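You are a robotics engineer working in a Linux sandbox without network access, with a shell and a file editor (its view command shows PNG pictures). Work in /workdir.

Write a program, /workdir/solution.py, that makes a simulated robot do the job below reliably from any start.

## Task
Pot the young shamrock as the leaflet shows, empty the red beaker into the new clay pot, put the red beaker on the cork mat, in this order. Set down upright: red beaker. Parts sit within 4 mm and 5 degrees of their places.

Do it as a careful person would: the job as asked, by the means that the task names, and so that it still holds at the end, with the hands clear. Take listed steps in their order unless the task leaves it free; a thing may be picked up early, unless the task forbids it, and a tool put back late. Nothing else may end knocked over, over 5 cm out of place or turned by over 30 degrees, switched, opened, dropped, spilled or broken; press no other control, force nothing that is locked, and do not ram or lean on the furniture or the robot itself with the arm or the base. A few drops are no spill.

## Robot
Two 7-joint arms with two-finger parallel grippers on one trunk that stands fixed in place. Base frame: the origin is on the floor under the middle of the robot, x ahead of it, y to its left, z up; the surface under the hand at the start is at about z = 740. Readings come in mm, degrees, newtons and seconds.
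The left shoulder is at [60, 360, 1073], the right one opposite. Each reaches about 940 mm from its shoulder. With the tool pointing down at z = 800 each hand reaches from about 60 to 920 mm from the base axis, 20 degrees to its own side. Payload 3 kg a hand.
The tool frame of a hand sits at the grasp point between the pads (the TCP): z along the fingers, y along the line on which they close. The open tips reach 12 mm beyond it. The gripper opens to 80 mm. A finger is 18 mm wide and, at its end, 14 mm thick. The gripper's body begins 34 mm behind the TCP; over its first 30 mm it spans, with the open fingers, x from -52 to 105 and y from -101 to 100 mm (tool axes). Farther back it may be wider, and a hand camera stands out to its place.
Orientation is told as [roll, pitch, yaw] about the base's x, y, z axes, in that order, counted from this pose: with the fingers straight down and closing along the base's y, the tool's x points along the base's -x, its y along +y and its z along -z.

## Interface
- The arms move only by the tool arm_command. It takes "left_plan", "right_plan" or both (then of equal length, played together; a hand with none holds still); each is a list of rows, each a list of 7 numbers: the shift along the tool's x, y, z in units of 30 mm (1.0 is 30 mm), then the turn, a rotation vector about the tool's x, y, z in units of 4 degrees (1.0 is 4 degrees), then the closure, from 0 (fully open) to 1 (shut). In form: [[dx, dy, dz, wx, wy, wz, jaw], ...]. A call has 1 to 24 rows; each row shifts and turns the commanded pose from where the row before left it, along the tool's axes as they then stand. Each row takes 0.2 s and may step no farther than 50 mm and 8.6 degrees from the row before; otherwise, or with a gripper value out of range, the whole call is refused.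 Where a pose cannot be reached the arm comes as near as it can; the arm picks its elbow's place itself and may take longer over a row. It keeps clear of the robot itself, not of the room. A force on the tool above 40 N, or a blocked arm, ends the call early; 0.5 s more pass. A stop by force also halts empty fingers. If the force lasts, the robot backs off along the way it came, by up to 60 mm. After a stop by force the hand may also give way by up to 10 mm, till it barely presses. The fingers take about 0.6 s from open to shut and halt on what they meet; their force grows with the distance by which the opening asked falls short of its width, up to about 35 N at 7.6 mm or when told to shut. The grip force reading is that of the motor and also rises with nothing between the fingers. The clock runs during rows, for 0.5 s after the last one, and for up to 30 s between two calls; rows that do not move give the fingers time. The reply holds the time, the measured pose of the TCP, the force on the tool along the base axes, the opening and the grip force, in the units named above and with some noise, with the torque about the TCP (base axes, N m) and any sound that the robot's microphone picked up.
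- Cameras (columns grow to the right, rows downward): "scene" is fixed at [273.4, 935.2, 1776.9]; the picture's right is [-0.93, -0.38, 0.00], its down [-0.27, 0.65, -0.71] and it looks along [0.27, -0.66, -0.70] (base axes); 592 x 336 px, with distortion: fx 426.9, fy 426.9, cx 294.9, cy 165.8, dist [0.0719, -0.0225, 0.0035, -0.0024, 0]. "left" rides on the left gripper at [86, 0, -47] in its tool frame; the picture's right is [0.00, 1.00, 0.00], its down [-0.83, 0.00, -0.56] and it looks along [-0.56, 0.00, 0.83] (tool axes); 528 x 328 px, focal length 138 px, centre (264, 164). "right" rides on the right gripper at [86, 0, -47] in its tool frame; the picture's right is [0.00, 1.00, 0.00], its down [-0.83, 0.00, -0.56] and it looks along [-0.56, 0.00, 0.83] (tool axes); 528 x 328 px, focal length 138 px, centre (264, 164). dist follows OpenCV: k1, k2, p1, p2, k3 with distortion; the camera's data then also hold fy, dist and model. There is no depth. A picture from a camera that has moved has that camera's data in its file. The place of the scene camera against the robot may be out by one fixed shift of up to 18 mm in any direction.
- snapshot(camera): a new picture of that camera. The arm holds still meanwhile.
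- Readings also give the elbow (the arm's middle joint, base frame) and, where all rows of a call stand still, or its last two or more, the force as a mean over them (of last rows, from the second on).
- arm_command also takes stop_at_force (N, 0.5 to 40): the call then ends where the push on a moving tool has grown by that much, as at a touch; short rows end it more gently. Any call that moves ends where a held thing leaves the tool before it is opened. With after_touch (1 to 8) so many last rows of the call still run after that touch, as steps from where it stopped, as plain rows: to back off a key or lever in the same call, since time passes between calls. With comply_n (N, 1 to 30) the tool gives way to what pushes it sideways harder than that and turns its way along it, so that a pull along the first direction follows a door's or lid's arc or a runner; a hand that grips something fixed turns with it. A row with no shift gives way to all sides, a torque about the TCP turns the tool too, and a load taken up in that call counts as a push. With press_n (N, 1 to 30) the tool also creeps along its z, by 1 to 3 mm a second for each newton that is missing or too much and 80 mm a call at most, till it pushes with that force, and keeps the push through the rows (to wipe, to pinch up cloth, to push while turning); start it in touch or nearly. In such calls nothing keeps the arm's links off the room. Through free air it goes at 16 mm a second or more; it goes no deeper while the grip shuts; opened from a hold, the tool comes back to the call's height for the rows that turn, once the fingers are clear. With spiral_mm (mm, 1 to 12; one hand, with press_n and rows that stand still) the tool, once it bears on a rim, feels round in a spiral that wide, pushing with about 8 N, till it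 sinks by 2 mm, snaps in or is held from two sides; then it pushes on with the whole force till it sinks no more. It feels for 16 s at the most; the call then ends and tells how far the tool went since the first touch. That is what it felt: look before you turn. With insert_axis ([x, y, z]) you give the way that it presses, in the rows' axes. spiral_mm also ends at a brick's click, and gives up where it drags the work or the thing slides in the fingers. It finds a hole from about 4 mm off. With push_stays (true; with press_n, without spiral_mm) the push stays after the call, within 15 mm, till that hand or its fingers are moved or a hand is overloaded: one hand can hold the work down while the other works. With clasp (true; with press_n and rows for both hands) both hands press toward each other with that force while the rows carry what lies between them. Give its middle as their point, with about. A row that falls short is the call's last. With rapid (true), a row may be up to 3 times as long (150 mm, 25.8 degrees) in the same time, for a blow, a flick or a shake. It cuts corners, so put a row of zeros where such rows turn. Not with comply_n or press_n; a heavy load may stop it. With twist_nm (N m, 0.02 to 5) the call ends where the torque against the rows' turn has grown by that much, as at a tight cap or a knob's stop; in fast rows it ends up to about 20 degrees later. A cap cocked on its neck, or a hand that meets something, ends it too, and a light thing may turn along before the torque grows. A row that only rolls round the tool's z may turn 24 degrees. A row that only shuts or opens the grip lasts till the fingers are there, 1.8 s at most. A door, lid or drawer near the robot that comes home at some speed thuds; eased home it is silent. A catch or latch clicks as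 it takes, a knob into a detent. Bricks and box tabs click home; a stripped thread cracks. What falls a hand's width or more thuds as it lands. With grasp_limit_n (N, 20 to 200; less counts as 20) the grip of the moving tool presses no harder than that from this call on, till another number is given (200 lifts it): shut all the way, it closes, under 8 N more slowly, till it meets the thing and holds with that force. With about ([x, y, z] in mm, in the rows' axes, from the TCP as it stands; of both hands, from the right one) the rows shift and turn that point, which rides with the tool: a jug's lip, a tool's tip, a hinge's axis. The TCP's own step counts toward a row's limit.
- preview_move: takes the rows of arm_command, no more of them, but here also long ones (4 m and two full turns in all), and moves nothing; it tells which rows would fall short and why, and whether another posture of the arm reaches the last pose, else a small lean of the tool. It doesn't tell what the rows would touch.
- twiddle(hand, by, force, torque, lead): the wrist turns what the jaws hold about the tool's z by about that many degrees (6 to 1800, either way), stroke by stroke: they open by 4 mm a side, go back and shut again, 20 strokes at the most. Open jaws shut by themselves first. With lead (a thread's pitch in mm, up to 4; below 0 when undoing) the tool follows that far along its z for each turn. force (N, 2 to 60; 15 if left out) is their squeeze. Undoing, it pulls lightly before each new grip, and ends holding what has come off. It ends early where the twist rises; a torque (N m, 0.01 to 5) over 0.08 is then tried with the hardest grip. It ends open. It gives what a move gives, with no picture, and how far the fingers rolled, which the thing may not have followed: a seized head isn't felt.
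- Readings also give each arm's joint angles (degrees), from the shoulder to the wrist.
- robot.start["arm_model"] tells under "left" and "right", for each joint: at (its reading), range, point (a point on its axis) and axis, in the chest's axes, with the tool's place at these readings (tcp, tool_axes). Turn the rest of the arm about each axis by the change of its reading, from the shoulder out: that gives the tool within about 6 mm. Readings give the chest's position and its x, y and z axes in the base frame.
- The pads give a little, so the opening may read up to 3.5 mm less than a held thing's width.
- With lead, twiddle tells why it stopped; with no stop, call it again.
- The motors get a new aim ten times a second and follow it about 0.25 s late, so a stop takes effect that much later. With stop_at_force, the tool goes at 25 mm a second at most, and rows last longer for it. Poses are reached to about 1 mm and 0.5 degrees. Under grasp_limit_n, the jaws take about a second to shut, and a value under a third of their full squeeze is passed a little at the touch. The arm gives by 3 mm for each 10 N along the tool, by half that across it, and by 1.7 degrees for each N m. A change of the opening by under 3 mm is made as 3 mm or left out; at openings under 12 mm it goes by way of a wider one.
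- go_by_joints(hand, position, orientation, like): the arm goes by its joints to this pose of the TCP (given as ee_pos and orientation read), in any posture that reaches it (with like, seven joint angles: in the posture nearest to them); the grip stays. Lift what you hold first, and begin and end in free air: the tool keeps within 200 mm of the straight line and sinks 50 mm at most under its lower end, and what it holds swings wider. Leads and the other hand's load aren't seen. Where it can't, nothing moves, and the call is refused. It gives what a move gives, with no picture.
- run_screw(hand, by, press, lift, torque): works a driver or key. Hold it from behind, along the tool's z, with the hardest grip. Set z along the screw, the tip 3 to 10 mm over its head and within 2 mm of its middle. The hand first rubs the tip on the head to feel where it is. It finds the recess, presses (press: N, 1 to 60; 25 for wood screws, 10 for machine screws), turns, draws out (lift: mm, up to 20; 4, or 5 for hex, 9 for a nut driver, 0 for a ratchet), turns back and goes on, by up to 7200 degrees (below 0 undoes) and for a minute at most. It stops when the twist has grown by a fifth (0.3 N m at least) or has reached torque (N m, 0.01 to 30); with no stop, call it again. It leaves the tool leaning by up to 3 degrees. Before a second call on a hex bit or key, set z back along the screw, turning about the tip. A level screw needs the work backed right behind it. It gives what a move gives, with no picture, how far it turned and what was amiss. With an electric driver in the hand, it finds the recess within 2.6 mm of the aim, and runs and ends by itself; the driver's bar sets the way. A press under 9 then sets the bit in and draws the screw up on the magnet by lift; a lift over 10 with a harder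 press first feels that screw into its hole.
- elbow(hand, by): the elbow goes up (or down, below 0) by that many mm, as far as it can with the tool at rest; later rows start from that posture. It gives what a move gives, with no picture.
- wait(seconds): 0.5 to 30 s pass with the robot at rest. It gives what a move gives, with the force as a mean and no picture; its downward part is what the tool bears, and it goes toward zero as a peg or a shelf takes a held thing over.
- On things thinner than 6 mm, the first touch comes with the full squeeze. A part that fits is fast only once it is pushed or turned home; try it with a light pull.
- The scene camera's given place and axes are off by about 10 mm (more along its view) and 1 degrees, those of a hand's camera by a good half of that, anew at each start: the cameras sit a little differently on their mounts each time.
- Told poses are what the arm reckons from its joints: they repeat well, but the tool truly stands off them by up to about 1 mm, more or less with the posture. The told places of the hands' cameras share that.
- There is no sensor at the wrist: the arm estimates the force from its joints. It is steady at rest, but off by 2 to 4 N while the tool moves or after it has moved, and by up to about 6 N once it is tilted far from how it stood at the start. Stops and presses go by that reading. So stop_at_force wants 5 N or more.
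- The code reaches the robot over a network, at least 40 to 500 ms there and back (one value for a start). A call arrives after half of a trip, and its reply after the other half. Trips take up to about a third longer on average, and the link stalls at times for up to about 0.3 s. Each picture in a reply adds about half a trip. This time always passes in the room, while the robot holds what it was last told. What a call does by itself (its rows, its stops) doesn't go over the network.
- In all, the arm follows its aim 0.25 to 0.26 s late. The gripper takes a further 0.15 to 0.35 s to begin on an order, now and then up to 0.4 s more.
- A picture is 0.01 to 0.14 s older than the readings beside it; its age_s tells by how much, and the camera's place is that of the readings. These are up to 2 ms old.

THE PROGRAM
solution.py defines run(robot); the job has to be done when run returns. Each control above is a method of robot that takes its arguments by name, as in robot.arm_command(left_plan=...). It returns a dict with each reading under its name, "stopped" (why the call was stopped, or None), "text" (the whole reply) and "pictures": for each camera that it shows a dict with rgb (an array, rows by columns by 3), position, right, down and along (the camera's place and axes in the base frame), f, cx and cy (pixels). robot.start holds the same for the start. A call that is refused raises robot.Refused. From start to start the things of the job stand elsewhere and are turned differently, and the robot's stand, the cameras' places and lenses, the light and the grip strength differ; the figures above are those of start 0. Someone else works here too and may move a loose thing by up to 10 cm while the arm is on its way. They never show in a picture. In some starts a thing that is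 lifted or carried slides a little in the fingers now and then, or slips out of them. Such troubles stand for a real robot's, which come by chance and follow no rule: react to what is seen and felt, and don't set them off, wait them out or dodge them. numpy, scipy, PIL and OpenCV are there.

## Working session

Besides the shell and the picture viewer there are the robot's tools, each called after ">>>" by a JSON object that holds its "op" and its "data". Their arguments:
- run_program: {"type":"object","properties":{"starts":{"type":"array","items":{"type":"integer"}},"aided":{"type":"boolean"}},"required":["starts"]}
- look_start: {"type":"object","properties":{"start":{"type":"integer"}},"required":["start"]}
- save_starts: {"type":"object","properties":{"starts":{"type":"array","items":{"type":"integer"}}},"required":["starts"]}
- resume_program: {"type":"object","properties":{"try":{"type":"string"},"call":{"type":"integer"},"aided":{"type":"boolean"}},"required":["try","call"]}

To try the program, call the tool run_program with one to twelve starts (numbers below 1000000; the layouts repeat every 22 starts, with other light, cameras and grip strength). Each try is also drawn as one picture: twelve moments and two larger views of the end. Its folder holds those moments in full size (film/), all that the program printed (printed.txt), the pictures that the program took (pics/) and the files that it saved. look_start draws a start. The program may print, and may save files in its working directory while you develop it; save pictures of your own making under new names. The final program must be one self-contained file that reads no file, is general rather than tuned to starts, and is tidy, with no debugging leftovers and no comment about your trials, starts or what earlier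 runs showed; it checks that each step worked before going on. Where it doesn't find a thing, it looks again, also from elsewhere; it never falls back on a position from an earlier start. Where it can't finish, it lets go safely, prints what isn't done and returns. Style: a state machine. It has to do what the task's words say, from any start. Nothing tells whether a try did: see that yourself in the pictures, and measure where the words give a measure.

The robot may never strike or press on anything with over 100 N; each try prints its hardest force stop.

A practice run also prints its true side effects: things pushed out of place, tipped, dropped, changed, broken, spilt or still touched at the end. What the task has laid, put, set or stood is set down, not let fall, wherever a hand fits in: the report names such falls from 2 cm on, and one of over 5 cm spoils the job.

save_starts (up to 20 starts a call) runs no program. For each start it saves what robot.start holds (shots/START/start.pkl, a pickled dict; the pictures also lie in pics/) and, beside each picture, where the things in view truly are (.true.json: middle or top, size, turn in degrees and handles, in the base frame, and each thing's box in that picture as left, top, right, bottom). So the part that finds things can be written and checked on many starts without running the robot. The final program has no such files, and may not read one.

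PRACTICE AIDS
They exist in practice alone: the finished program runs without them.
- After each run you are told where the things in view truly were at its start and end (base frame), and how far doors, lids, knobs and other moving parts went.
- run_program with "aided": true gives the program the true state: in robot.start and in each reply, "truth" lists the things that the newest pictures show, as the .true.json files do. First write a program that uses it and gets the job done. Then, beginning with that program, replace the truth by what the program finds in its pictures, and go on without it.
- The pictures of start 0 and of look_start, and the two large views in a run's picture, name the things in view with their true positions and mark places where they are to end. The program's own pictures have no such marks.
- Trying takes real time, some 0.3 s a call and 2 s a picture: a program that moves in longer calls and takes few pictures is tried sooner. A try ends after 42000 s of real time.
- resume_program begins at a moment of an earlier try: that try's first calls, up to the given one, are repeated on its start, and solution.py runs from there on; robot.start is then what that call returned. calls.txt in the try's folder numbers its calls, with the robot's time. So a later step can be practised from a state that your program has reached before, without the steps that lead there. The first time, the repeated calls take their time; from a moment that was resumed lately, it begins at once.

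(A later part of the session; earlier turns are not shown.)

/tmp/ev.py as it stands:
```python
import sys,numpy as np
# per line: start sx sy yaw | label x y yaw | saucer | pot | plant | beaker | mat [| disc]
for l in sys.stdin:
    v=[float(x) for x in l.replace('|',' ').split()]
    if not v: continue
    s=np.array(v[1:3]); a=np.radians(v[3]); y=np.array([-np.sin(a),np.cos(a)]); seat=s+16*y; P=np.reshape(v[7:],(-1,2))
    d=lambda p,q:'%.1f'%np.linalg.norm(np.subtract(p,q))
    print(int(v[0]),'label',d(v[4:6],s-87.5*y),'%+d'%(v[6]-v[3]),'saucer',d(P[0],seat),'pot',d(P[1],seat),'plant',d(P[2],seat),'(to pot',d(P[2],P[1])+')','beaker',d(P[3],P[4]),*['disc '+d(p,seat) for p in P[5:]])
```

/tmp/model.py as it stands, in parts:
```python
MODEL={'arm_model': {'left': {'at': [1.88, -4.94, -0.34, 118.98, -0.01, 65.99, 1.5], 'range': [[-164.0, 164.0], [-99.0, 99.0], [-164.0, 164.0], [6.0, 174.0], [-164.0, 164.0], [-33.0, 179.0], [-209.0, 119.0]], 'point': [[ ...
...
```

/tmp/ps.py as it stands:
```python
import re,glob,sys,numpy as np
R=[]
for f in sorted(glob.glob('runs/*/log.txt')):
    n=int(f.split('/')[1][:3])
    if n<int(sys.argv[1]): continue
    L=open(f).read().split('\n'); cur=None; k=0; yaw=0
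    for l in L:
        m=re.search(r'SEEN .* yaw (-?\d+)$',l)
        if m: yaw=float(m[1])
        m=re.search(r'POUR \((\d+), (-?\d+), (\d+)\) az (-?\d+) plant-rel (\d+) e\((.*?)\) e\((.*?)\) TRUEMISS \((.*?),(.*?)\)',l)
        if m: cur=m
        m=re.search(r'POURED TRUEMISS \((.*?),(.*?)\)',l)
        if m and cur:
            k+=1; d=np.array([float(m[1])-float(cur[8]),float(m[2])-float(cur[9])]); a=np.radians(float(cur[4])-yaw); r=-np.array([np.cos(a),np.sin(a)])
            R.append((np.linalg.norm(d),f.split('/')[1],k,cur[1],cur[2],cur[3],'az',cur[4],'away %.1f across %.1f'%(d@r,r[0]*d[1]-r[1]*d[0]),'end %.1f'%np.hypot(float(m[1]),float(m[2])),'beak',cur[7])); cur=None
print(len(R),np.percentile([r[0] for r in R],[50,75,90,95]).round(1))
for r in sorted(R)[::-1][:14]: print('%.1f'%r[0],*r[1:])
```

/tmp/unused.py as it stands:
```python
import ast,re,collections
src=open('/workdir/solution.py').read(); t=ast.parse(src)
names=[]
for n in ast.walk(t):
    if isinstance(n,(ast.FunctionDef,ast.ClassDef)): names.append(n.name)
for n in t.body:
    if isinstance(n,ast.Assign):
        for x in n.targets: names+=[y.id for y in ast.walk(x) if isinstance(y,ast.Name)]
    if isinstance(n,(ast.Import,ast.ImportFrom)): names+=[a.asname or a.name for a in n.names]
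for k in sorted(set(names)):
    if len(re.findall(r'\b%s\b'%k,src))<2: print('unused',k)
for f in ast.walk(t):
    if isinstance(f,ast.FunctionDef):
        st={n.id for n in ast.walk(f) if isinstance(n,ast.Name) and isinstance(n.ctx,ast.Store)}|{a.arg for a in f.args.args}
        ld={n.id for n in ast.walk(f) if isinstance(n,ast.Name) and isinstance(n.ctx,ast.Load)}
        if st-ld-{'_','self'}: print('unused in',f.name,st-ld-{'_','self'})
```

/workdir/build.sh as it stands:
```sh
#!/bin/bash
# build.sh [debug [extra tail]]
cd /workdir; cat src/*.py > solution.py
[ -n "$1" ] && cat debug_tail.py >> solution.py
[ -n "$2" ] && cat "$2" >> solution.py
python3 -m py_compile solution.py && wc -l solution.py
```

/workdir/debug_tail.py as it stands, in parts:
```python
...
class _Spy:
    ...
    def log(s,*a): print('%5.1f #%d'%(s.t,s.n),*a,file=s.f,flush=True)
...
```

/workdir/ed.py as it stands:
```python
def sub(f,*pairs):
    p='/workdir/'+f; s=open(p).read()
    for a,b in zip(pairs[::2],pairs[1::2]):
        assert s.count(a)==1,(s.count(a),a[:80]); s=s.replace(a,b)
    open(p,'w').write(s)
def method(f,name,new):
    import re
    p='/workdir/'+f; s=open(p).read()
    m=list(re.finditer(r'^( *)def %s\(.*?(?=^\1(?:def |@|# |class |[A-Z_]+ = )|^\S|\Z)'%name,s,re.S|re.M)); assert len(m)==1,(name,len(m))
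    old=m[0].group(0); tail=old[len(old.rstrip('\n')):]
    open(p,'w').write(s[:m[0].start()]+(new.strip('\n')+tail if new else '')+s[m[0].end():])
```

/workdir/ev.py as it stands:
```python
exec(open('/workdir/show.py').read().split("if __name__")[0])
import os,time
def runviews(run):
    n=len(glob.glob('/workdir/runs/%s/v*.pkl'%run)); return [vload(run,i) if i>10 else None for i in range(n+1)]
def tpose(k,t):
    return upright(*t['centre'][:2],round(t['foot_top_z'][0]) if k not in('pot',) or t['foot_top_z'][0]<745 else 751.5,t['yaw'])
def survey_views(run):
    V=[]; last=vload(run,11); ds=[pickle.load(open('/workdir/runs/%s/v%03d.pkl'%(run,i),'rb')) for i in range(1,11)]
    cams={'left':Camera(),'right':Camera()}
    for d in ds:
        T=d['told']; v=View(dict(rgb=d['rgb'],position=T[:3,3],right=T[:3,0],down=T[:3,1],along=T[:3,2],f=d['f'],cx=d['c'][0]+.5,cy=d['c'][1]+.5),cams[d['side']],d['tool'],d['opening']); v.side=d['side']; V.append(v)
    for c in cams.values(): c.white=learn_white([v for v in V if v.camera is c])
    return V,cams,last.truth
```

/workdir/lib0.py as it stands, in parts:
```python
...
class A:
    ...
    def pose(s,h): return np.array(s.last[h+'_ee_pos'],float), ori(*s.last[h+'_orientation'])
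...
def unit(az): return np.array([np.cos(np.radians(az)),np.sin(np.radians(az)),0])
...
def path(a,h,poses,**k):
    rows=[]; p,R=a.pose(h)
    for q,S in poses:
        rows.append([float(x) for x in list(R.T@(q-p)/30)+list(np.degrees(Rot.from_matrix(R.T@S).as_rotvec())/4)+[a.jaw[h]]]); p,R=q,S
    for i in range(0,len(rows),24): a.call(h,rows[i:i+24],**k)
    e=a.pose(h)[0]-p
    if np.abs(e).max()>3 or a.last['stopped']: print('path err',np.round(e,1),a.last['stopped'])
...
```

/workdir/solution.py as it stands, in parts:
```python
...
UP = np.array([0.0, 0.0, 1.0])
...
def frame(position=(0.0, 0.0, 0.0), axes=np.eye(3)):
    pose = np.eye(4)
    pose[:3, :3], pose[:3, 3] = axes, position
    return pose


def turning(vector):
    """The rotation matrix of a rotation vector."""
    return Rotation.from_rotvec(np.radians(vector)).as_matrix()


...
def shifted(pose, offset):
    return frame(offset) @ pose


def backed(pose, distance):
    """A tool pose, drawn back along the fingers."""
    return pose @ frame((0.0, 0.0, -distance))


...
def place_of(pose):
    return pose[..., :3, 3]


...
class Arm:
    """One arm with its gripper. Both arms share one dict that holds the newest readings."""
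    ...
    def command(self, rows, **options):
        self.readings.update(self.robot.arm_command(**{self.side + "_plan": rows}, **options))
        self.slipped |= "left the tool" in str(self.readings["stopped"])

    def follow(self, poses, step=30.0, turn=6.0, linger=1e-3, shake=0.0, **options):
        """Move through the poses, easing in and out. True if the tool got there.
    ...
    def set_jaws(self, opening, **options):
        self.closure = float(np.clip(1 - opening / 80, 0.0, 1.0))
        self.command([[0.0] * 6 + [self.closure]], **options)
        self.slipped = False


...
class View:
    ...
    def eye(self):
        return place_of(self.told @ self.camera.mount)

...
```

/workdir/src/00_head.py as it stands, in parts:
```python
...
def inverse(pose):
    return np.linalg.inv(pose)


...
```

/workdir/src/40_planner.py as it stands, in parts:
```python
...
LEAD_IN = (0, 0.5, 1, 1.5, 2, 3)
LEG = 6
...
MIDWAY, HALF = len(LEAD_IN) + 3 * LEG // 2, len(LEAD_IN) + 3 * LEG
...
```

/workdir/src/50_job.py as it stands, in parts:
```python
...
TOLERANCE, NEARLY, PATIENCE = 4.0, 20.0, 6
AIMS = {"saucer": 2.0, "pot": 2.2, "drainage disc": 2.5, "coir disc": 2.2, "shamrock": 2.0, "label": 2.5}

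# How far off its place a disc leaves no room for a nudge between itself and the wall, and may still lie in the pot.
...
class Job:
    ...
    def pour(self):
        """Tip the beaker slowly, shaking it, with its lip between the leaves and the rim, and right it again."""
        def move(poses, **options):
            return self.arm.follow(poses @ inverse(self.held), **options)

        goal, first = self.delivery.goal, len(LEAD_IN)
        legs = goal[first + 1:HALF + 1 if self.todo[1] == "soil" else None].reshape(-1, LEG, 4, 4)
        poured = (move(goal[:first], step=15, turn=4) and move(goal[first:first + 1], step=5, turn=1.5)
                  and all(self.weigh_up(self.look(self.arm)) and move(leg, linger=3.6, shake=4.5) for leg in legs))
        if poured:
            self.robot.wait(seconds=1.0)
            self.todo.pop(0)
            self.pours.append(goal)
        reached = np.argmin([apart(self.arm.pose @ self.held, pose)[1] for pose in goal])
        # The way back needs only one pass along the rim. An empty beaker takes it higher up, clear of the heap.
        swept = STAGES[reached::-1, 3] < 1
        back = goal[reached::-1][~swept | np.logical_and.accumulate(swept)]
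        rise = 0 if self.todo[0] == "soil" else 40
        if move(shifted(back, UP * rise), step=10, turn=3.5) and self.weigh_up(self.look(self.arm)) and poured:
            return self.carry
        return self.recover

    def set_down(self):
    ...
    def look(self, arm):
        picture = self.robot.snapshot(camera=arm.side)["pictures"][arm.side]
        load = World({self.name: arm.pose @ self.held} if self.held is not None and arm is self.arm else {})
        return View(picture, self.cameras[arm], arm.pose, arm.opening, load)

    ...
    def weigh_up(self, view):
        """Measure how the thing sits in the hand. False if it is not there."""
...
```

```bash
cd /workdir && sed -n 252,263p runs/136_start1024/calls.txt; grep -n "#25[0-9] \|#26[0-2] " runs/136_start1024/log.txt | cut -c1-160; cat /tmp/model.py | cut -c1-200 | tail -8
cat > /tmp/rel_b.py <<'E'

def run(robot):
    import time
    rd = dict(robot.start); rd.setdefault('arm_model', MODEL); rd.setdefault('chest position', [0, 0, 1072.9]); rd.setdefault('chest axes', np.eye(3).tolist())
    rd.update(robot.wait(seconds=.5))
    arm = min((Arm(robot, s, rd) for s in ('left', 'right')), key=lambda a: a.opening); arm.closure = 1.0
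    T = {}
    def cen(n='red beaker'):
        T.update({t['name']: t for t in rd.get('truth') or [] if 'centre' in t}); return np.array(T[n]['centre'], float)
    c = cen(); home = np.array([619., -321., 816.]); axes = arm.pose[:3, :3]; rng = np.random.default_rng(1)
    V = {'A': (200, 1.5, (80, 62, 80, 62, 80)), 'B': (200, 1.5, (80, 57, 80, 57, 80)), 'C': (20, 1.5, (80, 57, 80)),
         'D': (200, 1.5, (58, 80, 57, 80)), 'E': (200, -1.0, (80, 57, 80))}
    f = open('log.txt', 'w')
    for k in range(120):
        name = list(V)[k % len(V)]; force, over, seq = V[name]
        off = place_of(arm.pose) - cen()
        ax = turning(UP * rng.uniform(-12, 12)) @ axes; R = ax @ arm.pose[:3, :3].T
        goal = frame(home + R @ off, ax)
        arm.follow([shifted(arm.pose, UP * 8), shifted(goal, UP * 8)], step=10)
        arm.follow([shifted(goal, UP * -over)], step=5, stop_at_force=7)
        if force < 200: arm.set_jaws(0, grasp_limit_n=force); arm.command([[0.] * 6 + [1.]] * 3)
        a = cen(); ay = np.column_stack([unit(ax[:, 1] * (1, 1, 0)), unit(ax[:, 2] * (1, 1, 0))]); out = []; o = arm.opening
        for s in seq:
            arm.set_jaws(s); out.append(np.round((cen() - a) @ ay).astype(int).tolist())
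        P = arm.pose; arm.follow([backed(P, 45)], step=10); d = (cen() - a) @ ay
        print(name, 'o%.1f' % o, '%.1f' % np.linalg.norm(d), T['red beaker']['tilt'], out, np.round(d, 1), file=f, flush=True)
        if T['red beaker']['tilt'] > 20: break
        g = backed(frame(cen(), ax), 2)
        arm.follow([backed(g, 45), g], step=12); arm.set_jaws(0, grasp_limit_n=200)
E
(cat src/*.py; python3 -c "
import lib0; print('MODEL=%r'%lib0.MODEL)"; cat /tmp/rel_b.py) > solution.py; python3 -c "import solution"
```

```text
252 549.4 s arm_command
253 552.7 s arm_command
254 552.8 s snapshot
255 554.2 s arm_command
256 556.5 s arm_command
257 558.0 s arm_command
258 559.0 s arm_command
259 560.3 s arm_command
260 561.6 s arm_command
261 562.7 s arm_command
262 564.8 s arm_command
263 567.7 s arm_command
137:544.9 #251 weigh_up v80 True o53.4 priore(-0.5,-0.4,0.2) s0.99/21 e(-0.5,-0.4,0.2) 
138:544.9 #251 POURED TRUEMISS (1.9,-0.5) z784 tilt0 TRUEMISS (0.8,1.2) z771 tilt0 TRUEMISS (-0.9,0.1) z752 tilt0
139:552.7 #254 weigh_up v81 True o53.0 priore(-0.4,-1.0,0.1) s1.00/21 e(-0.4,-1.0,0.1) 
140:556.5 #256    STOP arm_command stopped in row 7 (right hand): the force on the tool changed by as much as was asked; the 
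141:564.8 #262 REL beak g0 o53.0 t0 -0.2 0.3 1.1 > -0.2 0.3 1.1
142:564.8 #262 set_down -> check goal z745 TRUEMISS (0.0,0.0) z746 tilt0 

MODEL={'arm_model': {'left': {'at': [1.88, -4.94, -0.34, 118.98, -0.01, 65.99, 1.5], 'range': [[-164.0, 164.0], [-99.0, 99.0], [-164.0, 164.0], [6.0, 174.0], [-164.0, 164.0], [-33.0, 179.0], [-209.0, 

def mk(robot):
    rd=dict(robot.start); rd.setdefault('arm_model',MODEL); rd.setdefault('chest position',[0,0,1072.9]); rd.setdefault('chest axes',np.eye(3).tolist())
    if 'left_ee_pos' not in rd: rd.update(robot.wait(seconds=.5))
    return rd,[Arm(robot,s,rd) for s in ('left','right')]
```

>>> {"op": "resume_program", "data": {"try": "136_start1024", "call": 254, "aided": true}}

```text
start 1024: the program ran to its end; ended at 2323 s after 1129 calls; force stops 0; side effects: rp beaker is still touched; picture: runs/142_start1024/film.png
truly, at the start (base frame, mm): wooden pot stand middle [731.0, 28.0, 750.0], turned 70.0 degrees; yellow name label middle [681.0, -157.0, 769.0], turned -85.0 degrees; glazed saucer middle [685.0, 309.0, 753.0], turned -176.0 degrees; new clay pot middle [851.0, 290.0, 783.0], turned 89.0 degrees; drainage disc middle [594.0, 445.0, 746.0], turned -104.0 degrees; coir disc middle [731.0, 514.0, 747.0], turned -168.0 degrees; young shamrock middle [795.0, -197.0, 763.0], turned -58.0 degrees; red beaker middle [770.0, -322.0, 810.0], turned 75.0 degrees; cork mat top [619.0, -321.0, 745.0], turned 61.0 degrees; fourth young leaf tuft middle [768.0, -194.0, 836.0], turned to 0.0 degrees (shut -45.0, open 60.0); third young leaf tuft middle [788.0, -172.0, 838.0], turned to 0.0 degrees (shut -45.0, open 60.0); fifth young leaf tuft middle [784.0, -222.0, 834.0], turned to 0.0 degrees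 (shut -45.0, open 60.0); second young leaf tuft middle [818.0, -182.0, 834.0], turned to 0.0 degrees (shut -45.0, open 60.0); first young leaf tuft middle [817.0, -216.0, 830.0], turned to 0.0 degrees (shut -45.0, open 60.0); little label block middle [681.0, -157.0, 750.0], turned -85.0 degrees; cork mat middle [619.0, -321.0, 743.0], turned 61.0 degrees
truly, at the end (base frame, mm): wooden pot stand middle [687.0, 31.0, 750.0], turned 56.0 degrees; yellow name label middle [761.0, -17.0, 769.0], turned 57.0 degrees; glazed saucer middle [674.0, 42.0, 759.0], turned 149.0 degrees; new clay pot middle [679.0, 50.0, 795.0], turned 31.0 degrees; drainage disc middle [680.0, 52.0, 765.0], turned -128.0 degrees; coir disc middle [679.0, 53.0, 777.0], turned 170.0 degrees; young shamrock middle [681.0, 52.0, 807.0], turned -11.0 degrees; red beaker middle [619.0, -321.0, 816.0], turned -4.0 degrees; cork mat top [623.0, -321.0, 745.0], turned 62.0 degrees; cork mat middle [623.0, -321.0, 743.0], turned 62.0 degrees; little label block middle [681.0, -157.0, 750.0], turned -85.0 degrees; fifth young leaf tuft middle [691.0, 27.0, 878.0], turned to 0.0 degrees (shut -45.0, open 60.0); fourth young leaf tuft middle [661.0, 35.0, 880.0], turned to -0.6 degrees (shut -45.0, open 60.0); first young leaf tuft middle [710.0, 54.0, 874.0], turned to -0.0 degrees (shut -45.0, open 60.0); third young leaf tuft middle [658.0, 64.0, 882.0], turned to 0.2 degrees (shut -45.0, open 60.0); second young leaf tuft middle [685.0, 79.0, 878.0], turned to -0.6 degrees (shut -45.0, open 60.0)
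truly, parts that move: fourth young leaf tuft turns from -45 (shut) to 60 (open) degrees: 0 at the start, -14 to 0 on the way, -0.6 at the end; third young leaf tuft turns from -45 (shut) to 60 (open) degrees: 0 at the start, -0.2 to 0.3 on the way, 0.2 at the end; fifth young leaf tuft turns from -45 (shut) to 60 (open) degrees: 0 at the start, 0 to 0 on the way, 0 at the end; second young leaf tuft turns from -45 (shut) to 60 (open) degrees: 0 at the start, -20.8 to 0 on the way, -0.6 at the end; first young leaf tuft turns from -45 (shut) to 60 (open) degrees: 0 at the start, 0 to 0 on the way, -0 at the end
```

```bash
cd /workdir && cp solution.py tmp/last_bench.py; ./build.sh; d=$(ls -d runs/14[2-9]_start1024 | tail -1); echo $d; cat $d/printed.txt | tail -5; python3 - $d <<'E'
import sys,numpy as np,collections
R=collections.defaultdict(list)
for l in open(sys.argv[1]+'/log.txt'):
    p=l.split(); R[p[0]].append(float(p[2]))
    if float(p[2])>2.3: print(l.rstrip())
for k,v in R.items(): v=np.array(v); print(k,len(v),'>2:',(v>2).sum(),'>3.5:',(v>3.5).sum(),'max',v.max())
E
```

```text
1823 solution.py
runs/142_start1024
D o52.9 4.0 0 [[1, 3], [9, 3], [1, 4], [1, 4]] [0.6 3.9]
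B o53.6 6.1 0 [[-11, -5], [1, -6], [1, -6], [1, -6], [1, -6]] [ 0.5 -6.1]
E o53.0 10.8 0 [[13, 10], [0, 11], [0, 11]] [-0.  10.8]
D o54.2 46.4 1 [[-2, -4], [-12, -4], [-1, -2], [-12, -4]] [-12.1 -44.8]
A 24 >2: 1 >3.5: 0 max 2.2
B 24 >2: 1 >3.5: 1 max 6.1
C 24 >2: 0 >3.5: 0 max 1.4
D 24 >2: 2 >3.5: 2 max 46.4
E 24 >2: 1 >3.5: 1 max 10.8
```

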